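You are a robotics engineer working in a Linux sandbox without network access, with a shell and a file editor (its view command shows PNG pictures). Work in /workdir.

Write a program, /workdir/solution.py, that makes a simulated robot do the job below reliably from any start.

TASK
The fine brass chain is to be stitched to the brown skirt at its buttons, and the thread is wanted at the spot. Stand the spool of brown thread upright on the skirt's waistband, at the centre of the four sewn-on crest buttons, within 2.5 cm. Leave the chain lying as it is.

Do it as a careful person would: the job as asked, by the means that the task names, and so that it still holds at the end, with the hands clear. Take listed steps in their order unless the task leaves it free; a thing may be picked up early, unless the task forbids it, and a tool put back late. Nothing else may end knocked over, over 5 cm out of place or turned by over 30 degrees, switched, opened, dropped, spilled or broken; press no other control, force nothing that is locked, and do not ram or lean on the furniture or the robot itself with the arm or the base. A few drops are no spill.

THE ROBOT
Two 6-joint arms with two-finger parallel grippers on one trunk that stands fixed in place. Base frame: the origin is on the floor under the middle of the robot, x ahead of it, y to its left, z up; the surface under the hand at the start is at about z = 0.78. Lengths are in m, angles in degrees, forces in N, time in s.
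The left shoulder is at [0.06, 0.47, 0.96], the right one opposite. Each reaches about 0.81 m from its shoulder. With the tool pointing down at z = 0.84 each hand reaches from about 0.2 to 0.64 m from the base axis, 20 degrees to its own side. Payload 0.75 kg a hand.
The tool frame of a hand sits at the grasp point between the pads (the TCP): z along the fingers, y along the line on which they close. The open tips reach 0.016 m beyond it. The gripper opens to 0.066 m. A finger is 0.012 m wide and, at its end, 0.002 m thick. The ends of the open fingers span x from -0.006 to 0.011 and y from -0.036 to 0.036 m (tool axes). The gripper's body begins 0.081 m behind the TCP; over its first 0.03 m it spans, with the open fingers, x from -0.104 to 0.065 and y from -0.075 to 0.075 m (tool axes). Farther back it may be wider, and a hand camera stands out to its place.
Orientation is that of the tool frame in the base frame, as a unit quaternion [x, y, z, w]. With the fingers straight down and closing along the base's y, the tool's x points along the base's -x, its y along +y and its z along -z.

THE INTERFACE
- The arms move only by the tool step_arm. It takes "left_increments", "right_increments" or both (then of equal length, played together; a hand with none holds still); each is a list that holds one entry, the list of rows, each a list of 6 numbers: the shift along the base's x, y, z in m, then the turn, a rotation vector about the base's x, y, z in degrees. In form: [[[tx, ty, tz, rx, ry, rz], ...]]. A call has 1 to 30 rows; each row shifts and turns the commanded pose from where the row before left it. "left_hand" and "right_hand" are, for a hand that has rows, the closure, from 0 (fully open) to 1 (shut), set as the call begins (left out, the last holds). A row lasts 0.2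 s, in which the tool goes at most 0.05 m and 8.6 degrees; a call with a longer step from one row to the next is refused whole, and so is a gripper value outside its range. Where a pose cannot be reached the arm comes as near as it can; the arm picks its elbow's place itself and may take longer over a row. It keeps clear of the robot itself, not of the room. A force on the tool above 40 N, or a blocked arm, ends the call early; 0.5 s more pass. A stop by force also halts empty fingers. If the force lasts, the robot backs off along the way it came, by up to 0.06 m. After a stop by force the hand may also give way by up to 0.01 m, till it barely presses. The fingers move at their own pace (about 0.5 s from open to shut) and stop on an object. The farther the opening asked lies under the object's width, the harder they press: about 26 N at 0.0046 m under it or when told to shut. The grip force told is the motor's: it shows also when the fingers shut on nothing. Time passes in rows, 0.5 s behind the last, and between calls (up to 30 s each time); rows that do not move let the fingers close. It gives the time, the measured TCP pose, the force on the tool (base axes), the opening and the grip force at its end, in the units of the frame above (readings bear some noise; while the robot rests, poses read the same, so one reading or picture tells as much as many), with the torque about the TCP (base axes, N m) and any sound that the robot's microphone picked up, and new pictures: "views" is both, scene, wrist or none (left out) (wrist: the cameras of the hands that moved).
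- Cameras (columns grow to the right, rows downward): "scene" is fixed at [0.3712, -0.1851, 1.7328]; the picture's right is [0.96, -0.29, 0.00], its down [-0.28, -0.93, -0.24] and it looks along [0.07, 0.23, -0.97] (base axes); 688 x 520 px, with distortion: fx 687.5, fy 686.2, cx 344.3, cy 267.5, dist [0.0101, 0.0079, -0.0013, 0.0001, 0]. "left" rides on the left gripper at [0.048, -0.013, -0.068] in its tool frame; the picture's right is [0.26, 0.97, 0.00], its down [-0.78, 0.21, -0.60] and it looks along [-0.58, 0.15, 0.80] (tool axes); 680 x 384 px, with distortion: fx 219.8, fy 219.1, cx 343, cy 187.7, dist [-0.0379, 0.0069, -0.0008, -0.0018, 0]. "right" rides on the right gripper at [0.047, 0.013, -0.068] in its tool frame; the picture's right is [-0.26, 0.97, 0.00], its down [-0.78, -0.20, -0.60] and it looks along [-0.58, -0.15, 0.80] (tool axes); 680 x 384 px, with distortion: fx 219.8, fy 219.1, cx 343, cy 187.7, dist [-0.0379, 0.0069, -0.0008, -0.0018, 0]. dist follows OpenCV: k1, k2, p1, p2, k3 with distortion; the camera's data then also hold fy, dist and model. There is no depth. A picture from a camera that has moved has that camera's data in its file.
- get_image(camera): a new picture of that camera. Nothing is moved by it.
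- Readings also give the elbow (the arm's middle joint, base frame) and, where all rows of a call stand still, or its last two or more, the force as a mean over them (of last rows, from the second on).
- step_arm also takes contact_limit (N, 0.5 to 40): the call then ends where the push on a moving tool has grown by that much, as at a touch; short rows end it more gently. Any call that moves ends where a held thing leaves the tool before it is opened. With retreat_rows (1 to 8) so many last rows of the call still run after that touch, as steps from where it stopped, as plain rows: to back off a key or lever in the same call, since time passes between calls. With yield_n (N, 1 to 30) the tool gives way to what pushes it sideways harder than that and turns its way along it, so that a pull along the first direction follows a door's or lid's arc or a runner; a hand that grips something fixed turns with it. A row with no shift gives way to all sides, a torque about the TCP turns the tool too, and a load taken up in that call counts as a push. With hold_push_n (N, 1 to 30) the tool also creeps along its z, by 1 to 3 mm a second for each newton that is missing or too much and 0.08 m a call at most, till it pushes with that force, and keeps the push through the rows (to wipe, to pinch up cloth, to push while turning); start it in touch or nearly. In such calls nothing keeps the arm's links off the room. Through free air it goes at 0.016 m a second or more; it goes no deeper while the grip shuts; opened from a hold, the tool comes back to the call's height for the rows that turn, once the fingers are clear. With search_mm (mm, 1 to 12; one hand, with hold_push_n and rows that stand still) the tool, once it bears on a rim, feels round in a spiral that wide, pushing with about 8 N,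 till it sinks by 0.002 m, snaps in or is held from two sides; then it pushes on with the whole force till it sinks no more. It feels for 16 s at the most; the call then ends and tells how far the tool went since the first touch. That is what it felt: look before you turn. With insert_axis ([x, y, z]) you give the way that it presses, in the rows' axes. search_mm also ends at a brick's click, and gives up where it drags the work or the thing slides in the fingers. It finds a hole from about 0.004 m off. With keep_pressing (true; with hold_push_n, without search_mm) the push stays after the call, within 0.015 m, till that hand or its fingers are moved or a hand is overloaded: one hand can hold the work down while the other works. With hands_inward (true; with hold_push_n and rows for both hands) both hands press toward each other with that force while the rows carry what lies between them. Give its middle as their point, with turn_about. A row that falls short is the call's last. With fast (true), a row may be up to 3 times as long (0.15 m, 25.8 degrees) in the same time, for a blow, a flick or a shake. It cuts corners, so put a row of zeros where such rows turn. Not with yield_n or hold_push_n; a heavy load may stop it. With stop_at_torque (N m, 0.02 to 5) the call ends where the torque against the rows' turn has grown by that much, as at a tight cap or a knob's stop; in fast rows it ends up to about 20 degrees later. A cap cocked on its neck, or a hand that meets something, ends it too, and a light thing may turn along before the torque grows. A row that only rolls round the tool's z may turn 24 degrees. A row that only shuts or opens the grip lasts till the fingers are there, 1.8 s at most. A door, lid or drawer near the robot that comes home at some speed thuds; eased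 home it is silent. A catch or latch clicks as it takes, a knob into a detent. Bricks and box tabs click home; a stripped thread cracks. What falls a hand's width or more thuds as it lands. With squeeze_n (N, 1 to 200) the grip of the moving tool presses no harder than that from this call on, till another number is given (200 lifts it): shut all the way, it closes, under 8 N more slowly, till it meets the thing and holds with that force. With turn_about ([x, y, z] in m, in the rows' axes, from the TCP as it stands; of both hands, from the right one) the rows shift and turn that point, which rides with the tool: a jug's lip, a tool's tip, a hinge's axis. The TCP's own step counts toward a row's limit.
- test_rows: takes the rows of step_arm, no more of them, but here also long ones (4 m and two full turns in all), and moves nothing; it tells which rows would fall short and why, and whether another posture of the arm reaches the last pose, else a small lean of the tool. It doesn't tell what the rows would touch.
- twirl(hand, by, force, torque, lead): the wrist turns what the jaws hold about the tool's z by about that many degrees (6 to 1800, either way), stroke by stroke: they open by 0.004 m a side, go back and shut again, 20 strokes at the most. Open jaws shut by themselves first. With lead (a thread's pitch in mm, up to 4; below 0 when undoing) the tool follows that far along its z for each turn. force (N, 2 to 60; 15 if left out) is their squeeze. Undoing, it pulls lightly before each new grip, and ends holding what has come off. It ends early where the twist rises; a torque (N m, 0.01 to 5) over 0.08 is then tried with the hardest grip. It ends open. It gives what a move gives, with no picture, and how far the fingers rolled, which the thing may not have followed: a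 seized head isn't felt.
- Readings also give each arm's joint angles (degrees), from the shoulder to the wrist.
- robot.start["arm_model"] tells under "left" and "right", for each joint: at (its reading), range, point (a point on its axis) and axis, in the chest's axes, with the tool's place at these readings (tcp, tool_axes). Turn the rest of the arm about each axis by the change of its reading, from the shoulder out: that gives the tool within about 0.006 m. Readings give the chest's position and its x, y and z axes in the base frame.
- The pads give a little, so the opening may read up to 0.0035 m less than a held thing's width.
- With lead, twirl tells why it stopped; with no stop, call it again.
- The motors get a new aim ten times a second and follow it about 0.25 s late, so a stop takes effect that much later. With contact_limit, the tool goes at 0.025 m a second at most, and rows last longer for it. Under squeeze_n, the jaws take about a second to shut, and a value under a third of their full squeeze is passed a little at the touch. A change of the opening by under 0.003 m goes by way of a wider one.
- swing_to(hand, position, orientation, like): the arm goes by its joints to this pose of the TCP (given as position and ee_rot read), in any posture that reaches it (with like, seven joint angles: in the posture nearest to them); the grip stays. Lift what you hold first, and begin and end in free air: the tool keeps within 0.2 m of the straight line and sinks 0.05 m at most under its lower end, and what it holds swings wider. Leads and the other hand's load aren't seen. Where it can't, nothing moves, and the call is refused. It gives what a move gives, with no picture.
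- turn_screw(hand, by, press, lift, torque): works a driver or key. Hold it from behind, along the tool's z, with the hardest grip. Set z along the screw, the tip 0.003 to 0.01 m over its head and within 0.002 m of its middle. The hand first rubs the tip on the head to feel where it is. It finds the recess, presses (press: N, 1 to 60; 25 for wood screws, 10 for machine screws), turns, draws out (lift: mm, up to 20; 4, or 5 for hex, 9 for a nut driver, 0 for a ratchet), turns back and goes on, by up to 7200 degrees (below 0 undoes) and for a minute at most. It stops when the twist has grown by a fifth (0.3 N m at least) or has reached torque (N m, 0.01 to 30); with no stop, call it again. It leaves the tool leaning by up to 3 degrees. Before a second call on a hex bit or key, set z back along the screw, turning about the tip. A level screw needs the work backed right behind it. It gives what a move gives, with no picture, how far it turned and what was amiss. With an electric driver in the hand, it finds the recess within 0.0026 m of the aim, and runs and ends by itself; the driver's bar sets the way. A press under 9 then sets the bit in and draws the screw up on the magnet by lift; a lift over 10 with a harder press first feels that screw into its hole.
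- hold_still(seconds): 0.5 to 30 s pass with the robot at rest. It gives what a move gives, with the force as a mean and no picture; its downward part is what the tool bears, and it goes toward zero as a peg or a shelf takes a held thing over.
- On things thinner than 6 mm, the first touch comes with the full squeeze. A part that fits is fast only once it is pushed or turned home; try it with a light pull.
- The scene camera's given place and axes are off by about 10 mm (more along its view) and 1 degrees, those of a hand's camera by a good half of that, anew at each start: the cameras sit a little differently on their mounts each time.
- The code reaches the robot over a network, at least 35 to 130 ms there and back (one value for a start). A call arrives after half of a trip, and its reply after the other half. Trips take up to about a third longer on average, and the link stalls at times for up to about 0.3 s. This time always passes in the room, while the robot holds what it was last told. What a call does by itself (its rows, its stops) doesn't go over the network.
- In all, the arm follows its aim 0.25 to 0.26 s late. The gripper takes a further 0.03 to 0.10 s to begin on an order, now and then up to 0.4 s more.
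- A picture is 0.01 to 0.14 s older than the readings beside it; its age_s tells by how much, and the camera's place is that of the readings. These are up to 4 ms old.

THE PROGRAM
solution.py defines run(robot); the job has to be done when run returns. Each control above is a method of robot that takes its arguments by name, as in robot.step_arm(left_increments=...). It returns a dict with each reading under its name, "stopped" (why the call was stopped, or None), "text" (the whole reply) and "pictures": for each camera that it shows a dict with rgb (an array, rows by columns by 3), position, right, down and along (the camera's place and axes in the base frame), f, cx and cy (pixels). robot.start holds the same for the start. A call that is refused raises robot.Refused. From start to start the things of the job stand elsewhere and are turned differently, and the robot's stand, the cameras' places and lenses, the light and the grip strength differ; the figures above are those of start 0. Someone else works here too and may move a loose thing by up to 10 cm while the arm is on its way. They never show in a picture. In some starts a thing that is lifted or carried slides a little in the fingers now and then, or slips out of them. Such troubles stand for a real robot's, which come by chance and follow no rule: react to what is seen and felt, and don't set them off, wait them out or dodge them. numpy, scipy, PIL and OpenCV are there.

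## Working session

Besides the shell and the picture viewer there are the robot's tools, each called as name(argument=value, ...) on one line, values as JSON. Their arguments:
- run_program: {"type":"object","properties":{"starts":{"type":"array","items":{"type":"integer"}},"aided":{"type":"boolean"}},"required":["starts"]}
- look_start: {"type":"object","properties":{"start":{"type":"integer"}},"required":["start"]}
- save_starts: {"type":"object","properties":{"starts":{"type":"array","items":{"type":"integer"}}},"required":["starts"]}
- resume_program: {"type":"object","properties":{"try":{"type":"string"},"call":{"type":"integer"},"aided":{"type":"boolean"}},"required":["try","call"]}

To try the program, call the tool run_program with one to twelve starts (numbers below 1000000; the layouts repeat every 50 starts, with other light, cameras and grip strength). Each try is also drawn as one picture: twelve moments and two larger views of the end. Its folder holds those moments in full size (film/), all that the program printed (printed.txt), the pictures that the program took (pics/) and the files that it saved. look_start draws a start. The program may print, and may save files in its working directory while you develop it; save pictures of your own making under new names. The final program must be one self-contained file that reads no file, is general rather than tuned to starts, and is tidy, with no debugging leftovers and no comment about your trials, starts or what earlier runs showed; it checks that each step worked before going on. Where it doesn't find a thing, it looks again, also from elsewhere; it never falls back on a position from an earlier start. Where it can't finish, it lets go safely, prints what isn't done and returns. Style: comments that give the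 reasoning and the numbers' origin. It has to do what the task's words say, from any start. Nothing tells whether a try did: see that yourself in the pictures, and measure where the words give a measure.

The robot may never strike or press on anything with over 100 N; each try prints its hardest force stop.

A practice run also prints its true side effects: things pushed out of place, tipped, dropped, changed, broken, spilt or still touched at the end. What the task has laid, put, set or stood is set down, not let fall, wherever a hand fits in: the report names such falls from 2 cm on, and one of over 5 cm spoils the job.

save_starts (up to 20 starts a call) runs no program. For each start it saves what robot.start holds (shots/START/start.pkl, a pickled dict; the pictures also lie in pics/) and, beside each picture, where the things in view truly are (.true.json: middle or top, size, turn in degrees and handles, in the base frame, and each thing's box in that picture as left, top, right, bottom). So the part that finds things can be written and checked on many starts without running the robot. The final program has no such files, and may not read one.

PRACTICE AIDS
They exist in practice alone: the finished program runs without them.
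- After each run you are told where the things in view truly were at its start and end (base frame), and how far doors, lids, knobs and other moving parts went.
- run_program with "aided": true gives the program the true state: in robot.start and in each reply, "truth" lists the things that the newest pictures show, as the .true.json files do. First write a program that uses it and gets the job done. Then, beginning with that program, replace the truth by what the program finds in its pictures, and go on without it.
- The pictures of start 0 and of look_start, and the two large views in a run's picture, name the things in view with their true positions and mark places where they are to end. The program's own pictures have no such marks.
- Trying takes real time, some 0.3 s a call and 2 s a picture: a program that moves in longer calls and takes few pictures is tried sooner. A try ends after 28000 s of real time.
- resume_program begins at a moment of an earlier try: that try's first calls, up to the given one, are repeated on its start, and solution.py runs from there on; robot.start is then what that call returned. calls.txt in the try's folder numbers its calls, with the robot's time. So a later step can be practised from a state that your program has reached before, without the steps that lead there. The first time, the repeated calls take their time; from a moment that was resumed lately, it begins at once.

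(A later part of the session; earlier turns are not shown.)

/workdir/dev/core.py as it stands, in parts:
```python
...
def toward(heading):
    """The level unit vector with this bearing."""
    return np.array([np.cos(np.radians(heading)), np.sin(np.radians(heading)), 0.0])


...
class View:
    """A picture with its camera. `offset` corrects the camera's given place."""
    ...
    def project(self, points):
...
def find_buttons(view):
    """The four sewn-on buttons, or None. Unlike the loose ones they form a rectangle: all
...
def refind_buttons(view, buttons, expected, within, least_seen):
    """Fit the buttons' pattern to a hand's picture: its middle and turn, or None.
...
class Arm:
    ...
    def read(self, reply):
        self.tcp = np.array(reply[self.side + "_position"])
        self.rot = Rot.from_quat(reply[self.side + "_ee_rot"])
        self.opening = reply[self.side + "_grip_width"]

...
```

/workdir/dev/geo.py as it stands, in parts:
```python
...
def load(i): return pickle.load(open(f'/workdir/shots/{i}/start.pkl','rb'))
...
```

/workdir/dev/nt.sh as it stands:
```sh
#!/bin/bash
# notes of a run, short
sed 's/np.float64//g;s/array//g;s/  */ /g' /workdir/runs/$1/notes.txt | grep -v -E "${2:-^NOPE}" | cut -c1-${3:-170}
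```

run_program(starts=[32], aided=true)

```text
start 32: the program ran to its end; ended at 200 s after 153 calls; force stops 0; side effects: none; picture: runs/031_start32/film.png
truly, at the start (base frame, m): thread spool middle [0.416, -0.04, 0.801], turned 128.0 degrees; gathered skirt middle [0.742, -0.105, 0.786], its own corners [[0.598, 0.048, 0.789], [0.614, -0.262, 0.789], [0.997, -0.377, 0.783], [0.99, 0.156, 0.783]], 100% lying open; fine brass chain middle [0.668, -0.038, 0.788]; spare crest button middle [0.515, 0.26, 0.785], turned 40.0 degrees; spare crest button middle [0.53, 0.3, 0.785], turned -70.0 degrees; sewn crest button middle [0.62, -0.061, 0.786], turned -89.0 degrees; spare crest button middle [0.585, 0.31, 0.785], turned -150.0 degrees; sewn crest button middle [0.627, -0.155, 0.787], turned -93.0 degrees; sewn crest button middle [0.655, -0.059, 0.786], turned -58.0 degrees; sewn crest button middle [0.661, -0.154, 0.786], turned -97.0 degrees
truly, at the end (base frame, m): thread spool middle [0.66, -0.11, 0.805], turned 91.0 degrees; gathered skirt middle [0.742, -0.105, 0.786], its own corners [[0.598, 0.048, 0.789], [0.614, -0.262, 0.788], [0.997, -0.377, 0.783], [0.99, 0.155, 0.783]], 100% lying open; fine brass chain middle [0.668, -0.038, 0.788]; spare crest button middle [0.515, 0.26, 0.785], turned 40.0 degrees; spare crest button middle [0.53, 0.3, 0.785], turned -70.0 degrees; white dish middle [0.54, 0.46, 0.79], turned -90.0 degrees; spare crest button middle [0.585, 0.31, 0.785], turned -150.0 degrees; large cog charm middle [0.585, -0.485, 0.783], turned -90.0 degrees; sewn crest button middle [0.627, -0.155, 0.787], turned -93.0 degrees
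truly, parts that move: chain-nose pliers grip turns from 21 (shut) to 0 (open) degrees: 20.8 at the start, 20.8 to 20.8 on the way, 20.8 at the end; chain-nose pliers grip turns from 17 (shut) to 0 (open) degrees: 17 at the start, 17 to 17 on the way, 17 at the end; chain-nose pliers grip turns from 21 (shut) to 0 (open) degrees: 20.8 at the start, 20.8 to 20.8 on the way, 20.8 at the end
Done: the spool stands 19 mm from the buttons' centre.
```

```bash
cd /workdir/dev; ./nt.sh 031_start32 "leg|table|pick|grip" 135 | head -48; python - <<'E'
import pickle,numpy as np
L=pickle.load(open('/workdir/runs/031_start32/log.pkl','rb'))
import core as V
v=V.View(L[3][2]['pictures']['scene']); b=V.find_buttons(v); print(b.round(4), (b-b.mean(0)).round(4))
E
```

```text
3 survey [ 0.404 -0.037 0.803] [ 0. -0. 1.] 0.83 [ 0.63 -0.104 0.788] [0.008 0.001 0. ] 0.2358 [[0.36, 0.1], [0.36, -0.1]] ([0.416, -0.
5 calib right [ 0.0015 -0.0028 0.0001] 1.0 ([0.416, -0.04, 0.801], 0)
17 held [ 0.0081 -0.0014 0.0072] [-0.73 0.09 -0.68] 0.65 0.0228 ([0.411, -0.039, 0.833], 2)
22 buttons [0.38 0.46 0.67 0.12] 0.078 ([0.603, -0.131, 0.83], 4)
24 buttons [0.5 0.58 0.62 0.33] 0.092 ([0.622, -0.124, 0.825], 4)
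24 held [ 0.0082 -0.0018 0.0069] [-0.73 0.08 -0.68] 0.64 0.0228 ([0.622, -0.124, 0.825], 4)
24 place [ 27.7 14.2 -12.4] turn [0. 0. 0.] band [ 1.7 -0.6 2.3] 6.5 ([0.622, -0.124, 0.825], 4)
29 buttons [0. 0.46 0.46 0.21] 0.058 ([0.65, -0.102, 0.851], 5)
29 held [ 0.0083 -0.0018 0.0071] [-0.73 0.09 -0.68] 0.6 0.0228 ([0.65, -0.102, 0.851], 5)
29 place [ 3.9 -15.4 -27.2] turn [10.2 -1.7 0.2] band [ 5.4 -2. -5. ] 0.0 ([0.65, -0.102, 0.851], 5)
31 buttons [0.42 0.21 0.42 0.25] 0.069 ([0.658, -0.129, 0.83], 13)
31 held [ 0.0084 -0.0019 0.0071] [-0.73 0.08 -0.68] 0.69 0.0228 ([0.658, -0.129, 0.83], 13)
31 place [ -2.8 9.4 -19. ] turn [0. 0. 0.] band [ 4.5 -0.9 -0.2] 0.7 ([0.658, -0.129, 0.83], 13)
33 buttons [0.04 0.54 0.38 0.21] 0.077 ([0.657, -0.124, 0.831], 13)
33 held [ 0.0081 -0.0019 0.0071] [-0.73 0.08 -0.68] 0.67 0.0228 ([0.657, -0.124, 0.831], 13)
33 place [ -1.6 4.7 -20.3] turn [0. 0. 0.] band [ 4.5 -0.9 -0.2] 0.9 ([0.657, -0.124, 0.831], 13)
44 down -2.4 3 -3 ([0.659, -0.125, 0.806], 13)
55 survey [ 0.65 -0.12 0.803] [ 0.01 -0.01 1. ] 0.99 [ 0.63 -0.104 0.788] [0.008 0.001 0. ] 0.0253 [[0.36, 0.1], [0.36, -0.1]] ([0.662,
70 held [ 0.0092 -0.0024 0.0069] [-0.74 0.13 -0.67] 0.73 0.0228 ([0.657, -0.125, 0.834], 3)
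73 buttons [0.5 0.54 0.75 0.33] 0.095 ([0.619, -0.133, 0.827], 1)
73 held [ 0.0097 -0.0024 0.0069] [-0.74 0.13 -0.67] 0.68 0.0228 ([0.619, -0.133, 0.827], 1)
73 place [ 32.2 20.3 -15.5] turn [11.4 -1.2 0.2] band [ 3.1 -1.5 1.9] 0.0 ([0.619, -0.133, 0.827], 1)
75 buttons [0. 0.38 0.46 0.08] 0.056 ([0.658, -0.12, 0.846], 11)
75 held [ 0.0102 -0.0027 0.0065] [-0.75 0.14 -0.65] 0.72 0.0228 ([0.658, -0.12, 0.846], 11)
75 place [ -1.7 1.3 -34.6] turn [0. 0. 0.] band [ 3.1 -1.5 1.9] 0.9 ([0.658, -0.12, 0.846], 11)
77 buttons [0.33 0.17 0.58 0.25] 0.069 ([0.66, -0.121, 0.829], 11)
77 held [ 0.0101 -0.0026 0.0068] [-0.75 0.14 -0.65] 0.73 0.0228 ([0.66, -0.121, 0.829], 11)
77 place [ -2.5 0.3 -18.1] turn [0. 0. 0.] band [ 3.1 -1.5 1.9] 1.1 ([0.66, -0.121, 0.829], 11)
83 down -4.0 2 -3 ([0.659, -0.122, 0.806], 11)
95 survey [ 0.646 -0.123 0.803] [ 0.01 -0.01 1. ] 1.0 [ 0.63 -0.104 0.788] [0.008 0.001 0. ] 0.0239 [[0.36, 0.1], [0.36, -0.1]] ([0.658
110 held [ 0.0087 -0.0018 0.008 ] [-0.78 0.1 -0.62] 0.58 0.0232 ([0.654, -0.126, 0.836], 3)
113 buttons [0.58 0.54 0.25 0.38] 0.08 ([0.617, -0.134, 0.82], 5)
115 buttons [0.33 0.62 0.58 0.29] 0.091 ([0.633, -0.114, 0.827], 4)
117 buttons [0.54 0.71 0.08 0.46] 0.072 ([0.598, -0.109, 0.805], 3)
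117 held [ 0.0083 -0.002 0.0086] [-0.76 0.1 -0.64] 0.69 0.0232 ([0.598, -0.109, 0.805], 3)
117 place [32.6 7.1 10.7] turn [0. 0. 0.] band [-4.5 2.9 2.3] 4.0 ([0.598, -0.109, 0.805], 3)
121 buttons [0. 0.67 0.54 0.12] 0.062 ([0.632, -0.093, 0.855], 3)
121 held [ 0.0086 -0.0019 0.0084] [-0.75 0.11 -0.65] 0.64 0.0232 ([0.632, -0.093, 0.855], 3)
121 place [ 16.7 -19. -30.6] turn [0. 0. 0.] band [ 0.8 -0.8 -1.1] 8.0 ([0.632, -0.093, 0.855], 3)
123 buttons [0. 0.5 0.33 0.29] 0.06 ([0.649, -0.113, 0.848], 3)
123 held [ 0.0082 -0.0019 0.0095] [-0.79 0.11 -0.6 ] 0.62 0.0232 ([0.649, -0.113, 0.848], 3)
123 place [ -1.8 -2.8 -22.6] turn [10.3 -2.4 0.1] band [ 0.8 -0.8 -1.1] 0.0 ([0.649, -0.113, 0.848], 3)
125 buttons [0.04 0.58 0.5 0.25] 0.063 ([0.652, -0.124, 0.834], 11)
125 held [ 0.0084 -0.0017 0.0087] [-0.77 0.1 -0.63] 0.7 0.0232 ([0.652, -0.124, 0.834], 11)
125 place [ 5.8 12.8 -24.5] turn [0. 0. 0.] band [ 1.7 -0.3 -1.4] 0.5 ([0.652, -0.124, 0.834], 11)
127 buttons [0. 0.5 0.38 0.79] 0.061 ([0.659, -0.116, 0.841], 11)
127 held [ 0.0082 -0.002 0.0084] [-0.76 0.1 -0.65] 0.69 0.0232 ([0.659, -0.116, 0.841], 11)
127 place [ 16.5 2.5 -43.4] turn [0. 0. 0.] band [ 0.5 -3.6 -2.3] 3.0 ([0.659, -0.116, 0.841], 11)
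[[ 0.616 -0.152  0.788]
 [ 0.65  -0.151  0.788]
 [ 0.644 -0.057  0.788]
 [ 0.609 -0.058  0.788]] [[-0.0137 -0.0475  0.    ]
 [ 0.0203 -0.0465  0.    ]
 [ 0.0143  0.0475  0.    ]
 [-0.0208  0.0465  0.    ]]
```

```bash
cd /workdir/dev; cat > ovb.py <<'E'
import pickle,numpy as np,cv2,sys,re
import core as V
from core import *
def load(run):
    L=pickle.load(open(f'/workdir/runs/{run}/log.pkl','rb'))
    off=np.array([float(x) for x in re.search(r'calib right \[(.*?)\]',open(f'/workdir/runs/{run}/notes.txt').read()).group(1).split()])
    return L,off
def view(L,off,k):
    r=L[k][2]; return V.View(r['pictures']['right'],Rot.from_quat(r['right_ee_rot']).apply(off))
def draw(im,v,b,fit,z=2):
    if fit is None: return
    m,t=fit; c=b-b.mean(0); ring=np.array([toward(a) for a in range(0,360,15)])
    for p in v.project(m+t.apply((c[:,None]+V.BUTTON_R*ring).reshape(-1,3))): cv2.circle(im,tuple(((p+.5)*z-.5).round().astype(int).tolist()),1,(0,0,255),-1)
if __name__=='__main__':
    L,off=load('031_start32'); b=find_buttons(View(L[3][2]['pictures']['scene']))
    rows=[]
    for k in (22,24,31):
        v=view(L,off,k); fit=refind_buttons(v,b,np.array([0.641,-0.107,0.788]),0.03,0)
        im=cv2.resize(L[k][2]['pictures']['right']['rgb'][...,::-1],None,fx=2,fy=2,interpolation=cv2.INTER_CUBIC)
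        br=cv2.resize(cv2.cvtColor(np.clip((v.brass+0.15)/0.4*255,0,255).astype(np.uint8),cv2.COLOR_GRAY2BGR),None,fx=2,fy=2)
        draw(im,v,b,fit); draw(br,v,b,fit); rows.append(np.hstack([im[0:330,220:1100],br[0:330,220:1100]]))
        print(k,fit[0].round(4),fit[1].as_rotvec(degrees=True).round(1))
    cv2.imwrite('z.png',np.vstack(rows))
E
python ovb.py
```

```text
22 [ 0.6142 -0.079   0.7819] [-0.7  2.2  5.2]
24 [ 0.628  -0.0814  0.7823] [ 1.8 -0.6  2.4]
31 [ 0.6305 -0.0763  0.7771] [2.3 1.2 0.5]
```

View /workdir/dev/z.png

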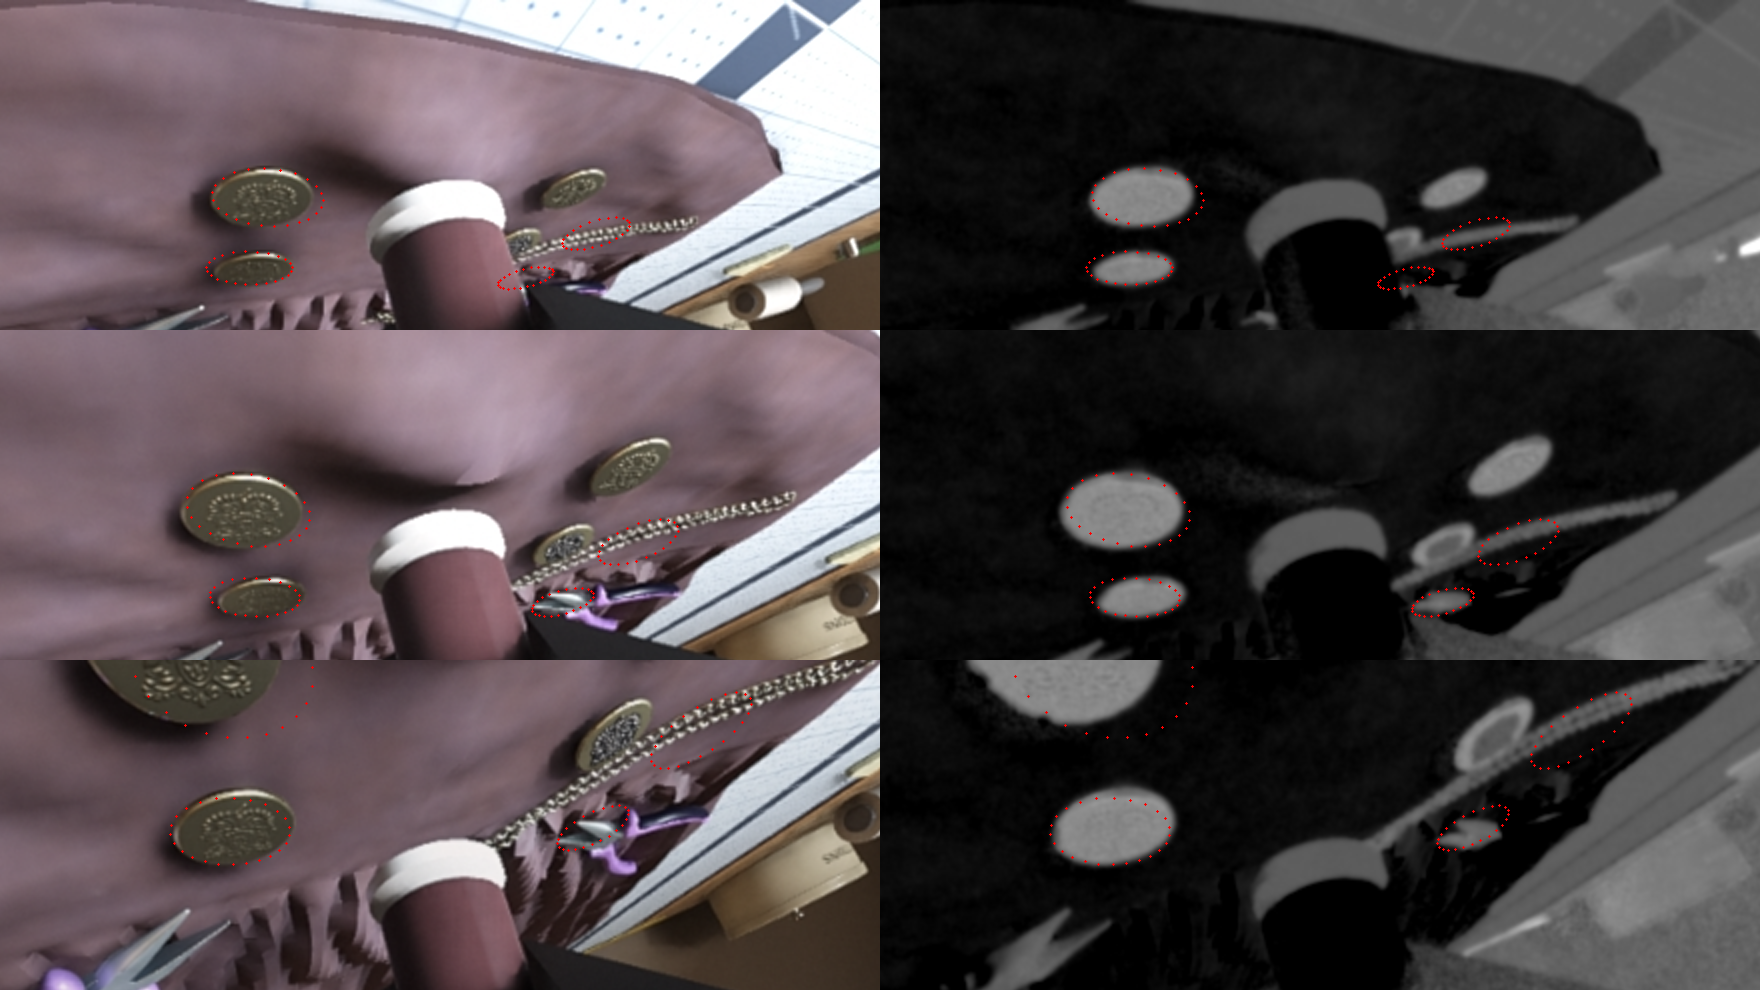

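```bash
cd /workdir/dev; cat vis.py
```

```text
"""Stand the spool of thread on the skirt's waistband, amid its four crest buttons.

The fixed camera finds the spool and the buttons roughly. The hand on the skirt's side then
steers by its own camera: first onto the spool, then, with the spool and the buttons in one
picture, onto the band, so that the errors of the arm's readings cancel.
The spool travels 3 cm above the table: clear of the cloth, and no great fall should it slip.
After every action the table is surveyed anew and the next action follows from what is seen,
which also covers a spool that was moved, has slipped or has fallen over.

Lengths are in metres and angles in degrees, in the base frame unless told otherwise.
"""
import itertools
from collections import namedtuple

import cv2
import numpy as np
from scipy.ndimage import maximum_filter
from scipy.optimize import least_squares
from scipy.spatial.transform import Rotation as Rot

UP = np.array([0.0, 0.0, 1.0])
TABLE_Z = 0.78                       # given with the robot
BAND_Z = TABLE_Z + 0.004             # cutting mat and cloth, about 2 mm each

# The things' own sizes, measured from close-up pictures. Along the spool they count from
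# its middle: thread up to THREAD_HALF, bare core, then a flange from FLANGE_IN to HALF.
FLANGE_R, FLANGE_IN, HALF = 0.014, 0.0178, 0.0213
THREAD_R, THREAD_HALF, HOLE_R = 0.0123, 0.0148, 0.0024
BUTTON_R, BUTTON_Z = 0.0105, BAND_Z + 0.004


# ------------------------------------------------------------------------------- geometry

def unit(v):
    v = np.asarray(v, float)
    return v / np.maximum(np.linalg.norm(v, axis=-1, keepdims=True), 1e-15)


def level(v):
    return v * np.array([1, 1, 0])


def bearing(v):
    return np.degrees(np.arctan2(v[1], v[0]))


def toward(heading):
    """The level unit vector with this bearing."""
    return np.array([np.cos(np.radians(heading)), np.sin(np.radians(heading)), 0.0])


def wrap(angle):
    return (angle + 180) % 360 - 180


def angle_between(a, b):
    return np.degrees(np.arccos(np.clip(unit(a) @ unit(b), -1, 1)))


def rot_about(axis, angle):
    return Rot.from_rotvec(angle * axis, degrees=True)


def span(half, step):
    """Evenly spaced values from -half to +half."""
    count = int(round(half / step))
    return np.arange(-count, count + 1) * step


def grid(*ranges):
    """All combinations of the ranges' values, one to a row."""
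    return np.stack(np.meshgrid(*ranges, indexing="ij"), -1).reshape(-1, len(ranges))


# ------------------------------------------------------------------------------- pictures

class View:
    """A picture with its camera. `offset` corrects the camera's given place."""

    def __init__(self, picture, offset=np.zeros(3)):
        rgb = np.asarray(picture["rgb"], np.float32)
        self.size = np.array(rgb.shape[1::-1])
        self.axes = Rot.from_matrix([picture[k] for k in ("right", "down", "along")]).as_matrix()
        self.origin = np.array(picture["position"], float) + offset
        self.focal = np.array([picture["f"], picture.get("fy", picture["f"])])
        self.middle = np.array([picture["cx"], picture["cy"]])
        self.dist = np.array(picture.get("dist", np.zeros(5)), float)
        smooth = cv2.GaussianBlur(rgb, (0, 0), 0.6)
        # The root makes an edge in shadow count nearly as much as one in full light.
        self.tones = np.sqrt(smooth / 255)
        # Wood, cloth and thread are all reddish, so white stands out best in green and blue.
        self.white = np.sqrt(smooth[..., 1:].mean(2) / 255)
        # Brass is greener than the mean of its red and blue; the cloth and thread are not.
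        # As a ratio this ignores brightness, and a colour cast only adds a constant.
        r, g, b = np.log(smooth + 8).transpose(2, 0, 1)
        self.brass = cv2.GaussianBlur(g - (r + b) / 2, (0, 0), 0.6)

    def project(self, points):
        q = (np.asarray(points, float) - self.origin) @ self.axes.T
        depth = np.maximum(q[..., 2], 1e-4)
        x, y = np.clip(q[..., 0] / depth, -3, 3), np.clip(q[..., 1] / depth, -3, 3)
        k1, k2, p1, p2, k3 = self.dist
        r2 = x * x + y * y
        radial = 1 + r2 * (k1 + r2 * (k2 + r2 * k3))
        bent = np.stack([x * radial + 2 * p1 * x * y + p2 * (r2 + 2 * x * x),
                         y * radial + p1 * (r2 + 2 * y * y) + 2 * p2 * x * y], -1)
        return bent * self.focal + self.middle

    def rays(self, px):
        flat = ((px - self.middle) / self.focal).reshape(-1, 1, 2)
        xy = cv2.undistortPoints(flat, np.eye(3), self.dist).reshape(px.shape)
        return unit(np.concatenate([xy, np.ones(px.shape[:-1] + (1,))], -1) @ self.axes)

    def shows(self, px, margin=4):
        return np.all((px > margin) & (px < self.size - 1 - margin), -1)

    def scale(self, point):
        """Pixels per metre at this point."""
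        return self.focal[0] / max((point - self.origin) @ self.axes[2], 0.02)

    def normals(self, points, tangents):
        """Unit vectors in the picture across the lines with these tangents."""
        d = unit(self.project(points + 1e-4 * tangents) - self.project(points))
        return np.stack([d[:, 1], -d[:, 0]], 1)


def sample(image, px):
    """The image at any array of places. They go in rows of 512, as remap limits its sides."""
    count = px[..., 0].size
    rows = np.resize(px.astype(np.float32), (count // 512 + 1, 512, 2))
    values = cv2.remap(image, rows, None, cv2.INTER_LINEAR, borderMode=cv2.BORDER_REPLICATE)
    channels = image.shape[2:]
    return values.reshape((-1,) + channels)[:count].reshape(px.shape[:-1] + channels)


def edge_profile(image, px, normals, reach):
    """The image's change over 2 pixels, at each half pixel along each normal."""
    profile = sample(image, px[:, None] + span(reach + 1, 0.5)[:, None] * normals[:, None])
    return profile[:, 4:] - profile[:, :-4]


def nearest_edge(rise, reach):
    """Each profile's peak, near ones preferred: its shift in pixels and its height."""
    steps = span(reach + 1, 0.5)[2:-2]
    k = np.argmax(rise * np.exp(-0.5 * (steps / (1.2 * reach)) ** 2), 1).clip(1, len(steps) - 2)
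    a, b, c = (rise[np.arange(len(rise)), k + j] for j in (-1, 0, 1))
    fraction = np.clip(0.5 * (a - c) / np.minimum(a - 2 * b + c, -1e-6), -1, 1)
    return steps[k] + 0.5 * fraction, b


def find_edges(image, px, normals, reach):
    return nearest_edge(edge_profile(image, px, normals, reach), reach)


def soften(misses, scale):
    """Cauchy's loss for a least-squares fit: stray or hidden edges lose their pull."""
    return np.sign(misses) * scale * np.sqrt(np.log1p((misses / scale) ** 2))


# ----------------------------------------------------------------------------- the fingers

def finger_outline(opening):
    """Points and tangents, in tool axes, of the fingers' ends as the hand's camera sees them.

    The tips lie 16 mm beyond the TCP as given; the taper is measured from the camera's picture.
    """
    y, t = opening / 2, np.linspace(0.1, 0.9, 8)[:, None]
    corners = np.array([[0.0134, y + 0.0106, -0.004], [0.0093, y + 0.002, 0.016],
                        [0.0093, y, 0.016], [-0.0003, y, 0.016], [-0.0042, y, -0.004]])
    points, tangents = [], []
    for side in (-1, 1):
        for edge in (corners[:2], corners[2:4], corners[3:]):
            a, b = edge * [1, side, 1]
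            points.append(a + (b - a) * t)
            tangents.append(np.tile(-side * unit(b - a), (len(t), 1)))
    return np.concatenate(points), np.concatenate(tangents)


def camera_offset(view, tcp, rot, opening):
    """The shift of the camera, in tool axes, that lays the black fingers on their picture.

    With it, whatever is seen near the fingers is placed rightly relative to them. The search
    spans about three times the camera's given error of 6 mm. Also returns the share of the
    outline that fits.
    """
    points, tangents = finger_outline(opening)
    points, tangents = tcp + rot.apply(points), rot.apply(tangents)
    normals = view.normals(points, tangents)
    offsets = grid(span(0.018, 0.001), span(0.016, 0.001), span(0.02, 0.002))
    px = view.project(points - rot.apply(offsets)[:, None])
    beside, on = sample(view.white, px + 3 * normals), sample(view.white, px - 3 * normals)
    offset = offsets[np.argmax((np.minimum(beside - on, 0.2) - 0.5 * on).mean(1))]
    for reach in (5, 3, 2):
        px = view.project(points - rot.apply(offset))
        shift, rise = find_edges(view.white, px, normals, reach)

        def misfit(x):
            moved = ((view.project(points - rot.apply(x)) - px) * normals).sum(1)
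            return (moved - shift) * np.clip(rise / 0.1, 0, 1)

        offset = least_squares(misfit, offset, loss="soft_l1", f_scale=0.5, x_scale=1e-3).x
    return offset, np.mean((abs(shift) < 1.5) & (rise > 0.04))


# ------------------------------------------------------------------------------- the spool
# The spool is found by laying the outline of its model on the picture's edges. Its known size
# gives the range. An edge counts as found if it lies within a pixel and steps by 0.04 in
# `tones`, which is clear of the grain; `match` is the share of the outline so found.

Spool = namedtuple("Spool", "centre axis match")
GROUND, FLANGE, THREAD, HOLE = range(4)
LIGHTNESS = np.array([1, 2, 0, 0])   # of these four, as a rank


def stands(spool):
    return abs(spool.axis[2]) > 0.9  # within 25 degrees; at rest it either stands or lies


def lowest(spool):
    upright = min(abs(spool.axis[2]), 1.0)
    return spool.centre[2] - HALF * upright - FLANGE_R * np.sqrt(1 - upright ** 2)


def spool_axes(view, centre, axis):
    """Rows: across the line of sight, toward the camera, along the spool."""
    side = unit(np.cross(view.origin - centre, axis) + 1e-9)
    return np.array([side, np.cross(axis, side), axis])


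def parts_seen(view, centre, axis, px):
    """What each pixel would show, by casting its ray at the spool's three cylinders."""
    axes = spool_axes(view, centre, axis)
    eye, rays = axes @ (view.origin - centre), view.rays(px) @ axes.T + 1e-12
    a, b = (rays[:, :2] ** 2).sum(1), rays[:, :2] @ eye[:2]
    first = np.full(len(px), np.inf)
    for radius, low, high in ((THREAD_R, -HALF, HALF), (FLANGE_R, FLANGE_IN, HALF),
                              (FLANGE_R, -HALF, -FLANGE_IN)):
        square = b * b - a * (eye[:2] @ eye[:2] - radius ** 2)
        root = np.sqrt(np.maximum(square, 0))
        ends = (np.array([[low], [high]]) - eye[2]) / rays[:, 2]
        enter = np.maximum((-b - root) / a, ends.min(0))
        leave = np.minimum((-b + root) / a, ends.max(0))
        first = np.where((square > 0) & (enter < leave), np.minimum(first, enter), first)
    missed = np.isinf(first)
    hit = eye + rays * np.where(missed, 0, first)[:, None]
    # Only the top has a hole, and only of a standing spool is it known which end that is.
    hole = (np.hypot(hit[:, 0], hit[:, 1]) < HOLE_R) & (hit[:, 2] * axis[2] > 0.9 * HALF)
    return np.select([missed, abs(hit[:, 2]) < THREAD_HALF, hole], [GROUND, THREAD, HOLE], FLANGE)


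def spool_outline(view, centre, axis):
    """The spool's visible edges: their points (from its centre), their pixels, their normals
    toward the lighter side, and which of them part a flange from the ground."""
    axes = spool_axes(view, centre, axis)
    points, tangents = [], []
    for radius, z, count in ((FLANGE_R, HALF, 36), (FLANGE_R, FLANGE_IN, 36),
                             (THREAD_R, THREAD_HALF, 36), (HOLE_R, HALF, 12)):
        a = (np.arange(count) + 0.5) * 2 * np.pi / count
        for end in (-z, z):
            points.append(np.stack([radius * np.cos(a), radius * np.sin(a), 0 * a + end], 1))
            tangents.append(np.stack([-np.sin(a), np.cos(a), 0 * a], 1))
    off_axis = axes[1] @ (view.origin - centre)
    if off_axis > THREAD_R:          # the thread's two sides, with fewer points if foreshortened
        a = np.arcsin(THREAD_R / off_axis)
        count = max(2, int(14 * unit(view.origin - centre) @ axes[1]))
        along = np.linspace(-THREAD_HALF, THREAD_HALF, count + 2)[1:-1]
        points.append(grid(THREAD_R * np.cos(a) * np.array([-1, 1]), [THREAD_R * np.sin(a)], along))
        tangents.append(np.tile(UP, (2 * count, 1)))
    points, tangents = np.concatenate(points) @ axes, np.concatenate(tangents) @ axes
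    px, normals = view.project(centre + points), view.normals(centre + points, tangents)
    # Keep the points where the lightness changes, and then stays so for a pixel either way.
    probes = px + np.array([-1.0, -0.1, 0.1, 1.0])[:, None, None] * normals
    light = LIGHTNESS[parts_seen(view, centre, axis, probes.reshape(-1, 2))].reshape(4, -1)
    keep = (light[0] == light[1]) & (light[1] != light[2]) & (light[2] == light[3])
    normals *= np.sign(light[2] - light[1])[:, None]
    rim = light[1] + light[2] == LIGHTNESS[GROUND] + LIGHTNESS[FLANGE]
    return points[keep], px[keep], normals[keep], rim[keep]


def spool_contrast(change, rim):
    """How well changes of colour suit the spool's edges. In the hand's shadow or on the white
    mat a flange may be only paler than the ground, or even darker, which counts half."""
    lighter = change[..., 1:].mean(-1)
    paler = change[..., 2] - change[..., 0]
    return np.where(rim, np.maximum(np.maximum(lighter, paler), -0.5 * lighter), lighter)


def outline_scores(view, centres, axis):
    """A quick score, 1 at best, for a spool at each of many places. Places within some
    9 degrees of sight and 30 % of range share one outline, shifted and scaled."""
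    scores = np.full(len(centres), -1.0)
    at, away = view.project(centres), np.linalg.norm(centres - view.origin, axis=1)
    cells = np.floor(np.c_[unit(centres - view.origin) / 0.15, np.log(away) / 0.3])
    cells, shown = cells @ 64 ** np.arange(4), view.shows(at)
    for cell in np.unique(cells[shown]):
        group = np.flatnonzero(shown & (cells == cell))
        middle = centres[group].mean(0)
        _, px, normals, rim = spool_outline(view, middle, axis)
        if len(px) < 12:
            continue
        zoom = np.linalg.norm(middle - view.origin) / away[group]
        px = at[group, None] + zoom[:, None, None] * (px - view.project(middle))
        width = max(1.2, 0.0018 * view.scale(middle)) * normals   # bridges a 2 mm grid
        change = sample(view.tones, px + width) - sample(view.tones, px - width)
        scores[group] = np.clip(spool_contrast(change, rim), -0.15, 0.2).mean(1) / 0.2
    return scores


def fit_spool(view, centre, axis, tilt_sd, range_sd):
    """Draw the outline onto the edges near it. Tilt (radians) and range, which a small image
    shows poorly, keep to their first values within these deviations."""
    first_centre, first_axis, sight = centre, axis, unit(centre - view.origin)
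    wide = max(2.0, 0.0022 * view.scale(centre))
    for reach, last in ((wide, False), (wide, False), (wide / 2 + 1, False), (2, False), (2, True)):
        points, px, normals, rim = spool_outline(view, centre, axis)
        shown = view.shows(px)
        if shown.sum() < max(12, 0.7 * len(px)):
            return None
        points, px, normals, rim = points[shown], px[shown], normals[shown], rim[shown]
        change = edge_profile(view.tones, px, normals, reach)
        shift, rise = nearest_edge(spool_contrast(change, rim[:, None]), reach)
        if last:
            return Spool(centre, axis, np.mean((abs(shift) < 1) & (rise > 0.04)))
        across = spool_axes(view, centre, axis)[:2]

        def misfit(x):
            place, turn = centre + x[:3], Rot.from_rotvec(x[3:] @ across)
            moved = ((view.project(place + turn.apply(points)) - px) * normals).sum(1)
            return np.r_[soften((moved - shift) * np.clip(rise / 0.08, 0, 1), reach / 3),
                         2 * (turn.apply(axis) - first_axis) / tilt_sd,
                         2 * (place - first_centre) @ sight / range_sd]

        x = least_squares(misfit, np.zeros(5), x_scale=[1e-3] * 3 + [0.05] * 2, max_nfev=15).x
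        centre, axis = centre + x[:3], Rot.from_rotvec(x[3:] @ across).apply(axis)


def shows_hole(view, spool):
    """Whether the end that faces the camera has a dark spot in its middle."""
    end = spool.centre + HALF * spool.axis * np.sign(spool.axis @ (view.origin - spool.centre))
    disc = grid(span(0.01, 0.001), span(0.01, 0.001))
    radius = np.linalg.norm(disc, axis=1)
    px = view.project(end + disc @ spool_axes(view, spool.centre, spool.axis)[:2])
    white = sample(view.white, px)
    return white[radius < 0.004].min() < 0.85 * np.median(white[(radius > 0.005) & (radius < 0.01)])


def has_spool_colours(view, spool):
    """Light flanges about darker, reddish thread: this tells it from buttons and pliers."""
    px = spool_outline(view, spool.centre, spool.axis)[1]
    px = grid(*(np.linspace(low, high, 40) for low, high in zip(px.min(0), px.max(0))))
    part = parts_seen(view, spool.centre, spool.axis, px)
    flange, thread = part == FLANGE, part == THREAD
    white, brass = sample(view.white, px), sample(view.brass, px)
    light, thread_share = np.percentile(white[flange], 90), thread.sum() / (part != GROUND).sum()
    by_the_hand = np.linalg.norm(spool.centre - view.origin) < 0.25   # so perhaps in its shadow
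    if light < (0.25 if by_the_hand else 0.65):
        return False
    if thread_share > 0.15 and np.median(white[thread]) > 0.85 * light:
        return False
    if thread_share > 0.4:
        return np.median(brass[thread]) < np.median(brass[flange]) - 0.03
    return by_the_hand or shows_hole(view, spool)   # end-on, too little thread shows to judge


def find_spool(view, centres, axes, tilt_sd, range_sd, least_match, tries):
    """The best fit from the most promising of these places and axes, or None."""
    scores = np.array([outline_scores(view, centres, axis) for axis in axes])
    which, scores = scores.argmax(0), scores.max(0)
    fits = []
    while len(fits) < tries and scores.max() > 0.1:
        k = np.argmax(scores)
        fits.append(fit_spool(view, centres[k], axes[which[k]], tilt_sd, range_sd))
        scores[np.linalg.norm(centres - centres[k], axis=1) < 0.006] = -1
    fits = [f for f in fits if f and f.match >= least_match and has_spool_colours(view, f)]
    return max(fits, key=lambda f: f.match, default=None)


def spool_near(view, expected, axes, within, least_match):
    """The spool in a hand's picture, within a box about where it is expected."""
    sight, side = unit(expected - view.origin), spool_axes(view, expected, UP)[0]
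    box = grid(span(within, 0.002), span(within, 0.002), span(within, 0.005))
    centres = expected + box @ [side, np.cross(sight, side), sight]
    return find_spool(view, centres, axes, 0.1, 0.02, least_match, 20)


def table_places(step):
    """The table from the robot's stand to beyond the hands' reach."""
    return grid(np.arange(0.18, 0.85, step), np.arange(-0.55, 0.55, step), [TABLE_Z + 0.002])


def changed_places(view, earlier):
    """Places that the fixed camera shows changed, by three times an edge's least step."""
    change = np.linalg.norm(cv2.GaussianBlur(view.tones - earlier.tones, (0, 0), 2), axis=2)
    places = table_places(0.002)
    px = view.project(places + FLANGE_R * UP)
    return places[view.shows(px) & (sample(cv2.dilate(change, np.ones((9, 9))), px) > 0.12)]


def spool_on_table(view, places, tilt_sd, range_sd, least_match, lying_too=True):
    """The spool standing, or lying in any direction, on one of these places."""
    if not len(places):
        return None
    fits = [find_spool(view, places + HALF * UP, [UP], tilt_sd, range_sd, least_match, 12)]
    if lying_too:
        axes = [toward(heading) for heading in range(0, 180, 15)]
        fits.append(find_spool(view, places + FLANGE_R * UP, axes, 0.15, range_sd, least_match, 12))
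    NOTE("table", len(places), [f and (f.centre.round(3), f.axis.round(2), round(f.match, 2)) for f in fits])
    return max(filter(None, fits), key=lambda f: f.match, default=None)


def barest(view, places):
    """The first place with the plainest 10 cm square about it: room for spool and fingers."""
    patch = grid(span(0.05, 0.004), span(0.05, 0.004), [0])
    tones = sample(view.tones, view.project(places[:, None] + patch))
    unlike = np.linalg.norm(tones - np.median(tones, 1, keepdims=True), axis=2)
    # Wood grain stays under 0.2. Less than 20 points, a coin's worth, is no reason to move on.
    return places[np.argmin((unlike > 0.2).sum(1) // 20)]


# ----------------------------------------------------------------------------- the buttons

def button_candidates(view):
    """The 14 places on the table that look most like a brass disc, and their scores.

    In a top view at 1 mm a pixel, the disc is set against the ring around it in eight sectors.
    The two best are left out, so that a straight edge or a bit of chain scores low.
    """
    xs, ys = np.arange(0.3, 0.95, 0.001), np.arange(-0.55, 0.55, 0.001)
    plane = grid(xs, ys, [BUTTON_Z])
    px = view.project(plane).reshape(len(xs), len(ys), 2)
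    brass = sample(view.brass, px)
    dx, dy = np.meshgrid(span(0.02, 0.001), span(0.02, 0.001), indexing="ij")
    radius, sector = np.hypot(dx, dy), np.floor(np.arctan2(dy, dx) / (np.pi / 4)) % 8
    disc = (radius > 0.003) & (radius < BUTTON_R - 0.001)
    ring = (radius > BUTTON_R + 0.0015) & (radius < BUTTON_R + 0.0055)

    def mean_over(mask):
        return cv2.filter2D(brass, -1, (mask / mask.sum()).astype(np.float32))

    steps = [mean_over(disc & (sector == k)) - mean_over(ring & (sector == k)) for k in range(8)]
    score = np.where(view.shows(px), np.sort(steps, 0)[:6].mean(0), -1)
    peaks = np.flatnonzero((score == maximum_filter(score, 17)) & (score > 0.03))
    peaks = peaks[np.argsort(-score.flat[peaks])[:14]]
    return plane[peaks], score.flat[peaks]


def find_buttons(view):
    """The four sewn-on buttons, or None. Unlike the loose ones they form a rectangle: all
    equally far from their middle, 2 to 9 cm as fits a waistband, and opposite in pairs."""
    places, scores = button_candidates(view)
    best, best_score = None, 0.05    # half of what brass on this cloth gives
    for four in map(list, itertools.combinations(range(len(places)), 4)):
        middle = places[four].mean(0)
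        corners = np.array(sorted(places[four] - middle, key=bearing))
        radii = np.linalg.norm(corners, axis=1)
        if (scores[four].min() > best_score and np.linalg.norm(corners[0] + corners[2]) < 0.012
                and 0.02 < radii.min() and radii.max() < min(0.09, 1.25 * radii.min())):
            best, best_score = middle + corners, scores[four].min()
    return best


def refind_buttons(view, buttons, expected, within, least_seen):
    """Fit the buttons' pattern to a hand's picture: its middle and turn, or None.

    The turn takes up the 2 to 6 degrees by which the camera is off its reading.
    """
    corners = buttons - buttons.mean(0)

    def rims(radius, count):
        ring = np.array([toward(a) for a in np.arange(count) * 360 / count])
        points = (corners[:, None] + radius * ring).reshape(-1, 3)
        return points, np.tile(np.cross(UP, ring), (4, 1))

    middles = expected + grid(span(within, 0.004), span(within, 0.004), span(0.012, 0.004))
    best_score = -np.inf
    for tip in Rot.from_rotvec(grid(span(4, 4), span(4, 4), span(5, 5)), degrees=True):
        on, beside = (view.project(middles[:, None] + tip.apply(rims(BUTTON_R + dr, 8)[0]))
                      for dr in (-0.0045, 0.0045))
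        step = np.clip(sample(view.brass, on) - sample(view.brass, beside), -0.1, 0.12)
        scores = (step * view.shows(on)).mean(1)
        if scores.max() > best_score:
            best_score, middle, turn = scores.max(), middles[np.argmax(scores)], tip

    points, tangents = rims(BUTTON_R, 24)
    for reach, last in ((10, False), (7, False), (4, False), (3, False), (3, True)):
        px = view.project(middle + turn.apply(points))
        normals = view.normals(middle + turn.apply(points), turn.apply(tangents))
        inward = view.project(middle + turn.apply(np.repeat(corners, 24, 0))) - px
        normals *= np.sign((normals * inward).sum(1))[:, None]
        shift, rise = find_edges(view.brass, px, normals, reach)
        weight = np.clip(rise / 0.06, 0, 1) * view.shows(px)
        if last:                     # a button is seen if 40 % of its rim is; fingers hide some
            matches = ((abs(shift) < 2) & (weight > 0.5)).reshape(4, 24).mean(1)
            NOTE("buttons", matches.round(2), round(best_score, 3))
            return (middle, turn) if (matches > 0.4).sum() >= least_seen else None

        def misfit(x):
            tipped = Rot.from_rotvec(x[3:]) * turn
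            moved = ((view.project(middle + x[:3] + tipped.apply(points)) - px) * normals).sum(1)
            return np.r_[soften((moved - shift) * weight, reach / 3), 2 * tipped.as_rotvec() / 0.06]

        x = least_squares(misfit, np.zeros(6), x_scale=[1e-3] * 3 + [0.02] * 3, max_nfev=15).x
        middle, turn = middle + x[:3], Rot.from_rotvec(x[3:]) * turn


def standing_spot(view, buttons):
    """Where to aim, from the buttons' middle. The cloth has a pucker just beside the middle,
    toward the waist; 8 mm the other way, a third of what is allowed, the spool stands flat.
    That way the reddish cloth goes on, while past the waist lies the mat."""
    middle = buttons.mean(0)
    across = unit(level(np.linalg.svd(buttons - middle)[2][1]))
    strip = grid(np.arange(0.08, 0.14, 0.004), span(0.03, 0.004)) @ [across, np.cross(UP, across)]
    beyond, before = (np.median(sample(view.brass, view.project(middle + way * strip)))
                      for way in (1, -1))
    return np.sign(before - beyond) * 0.008 * across
```

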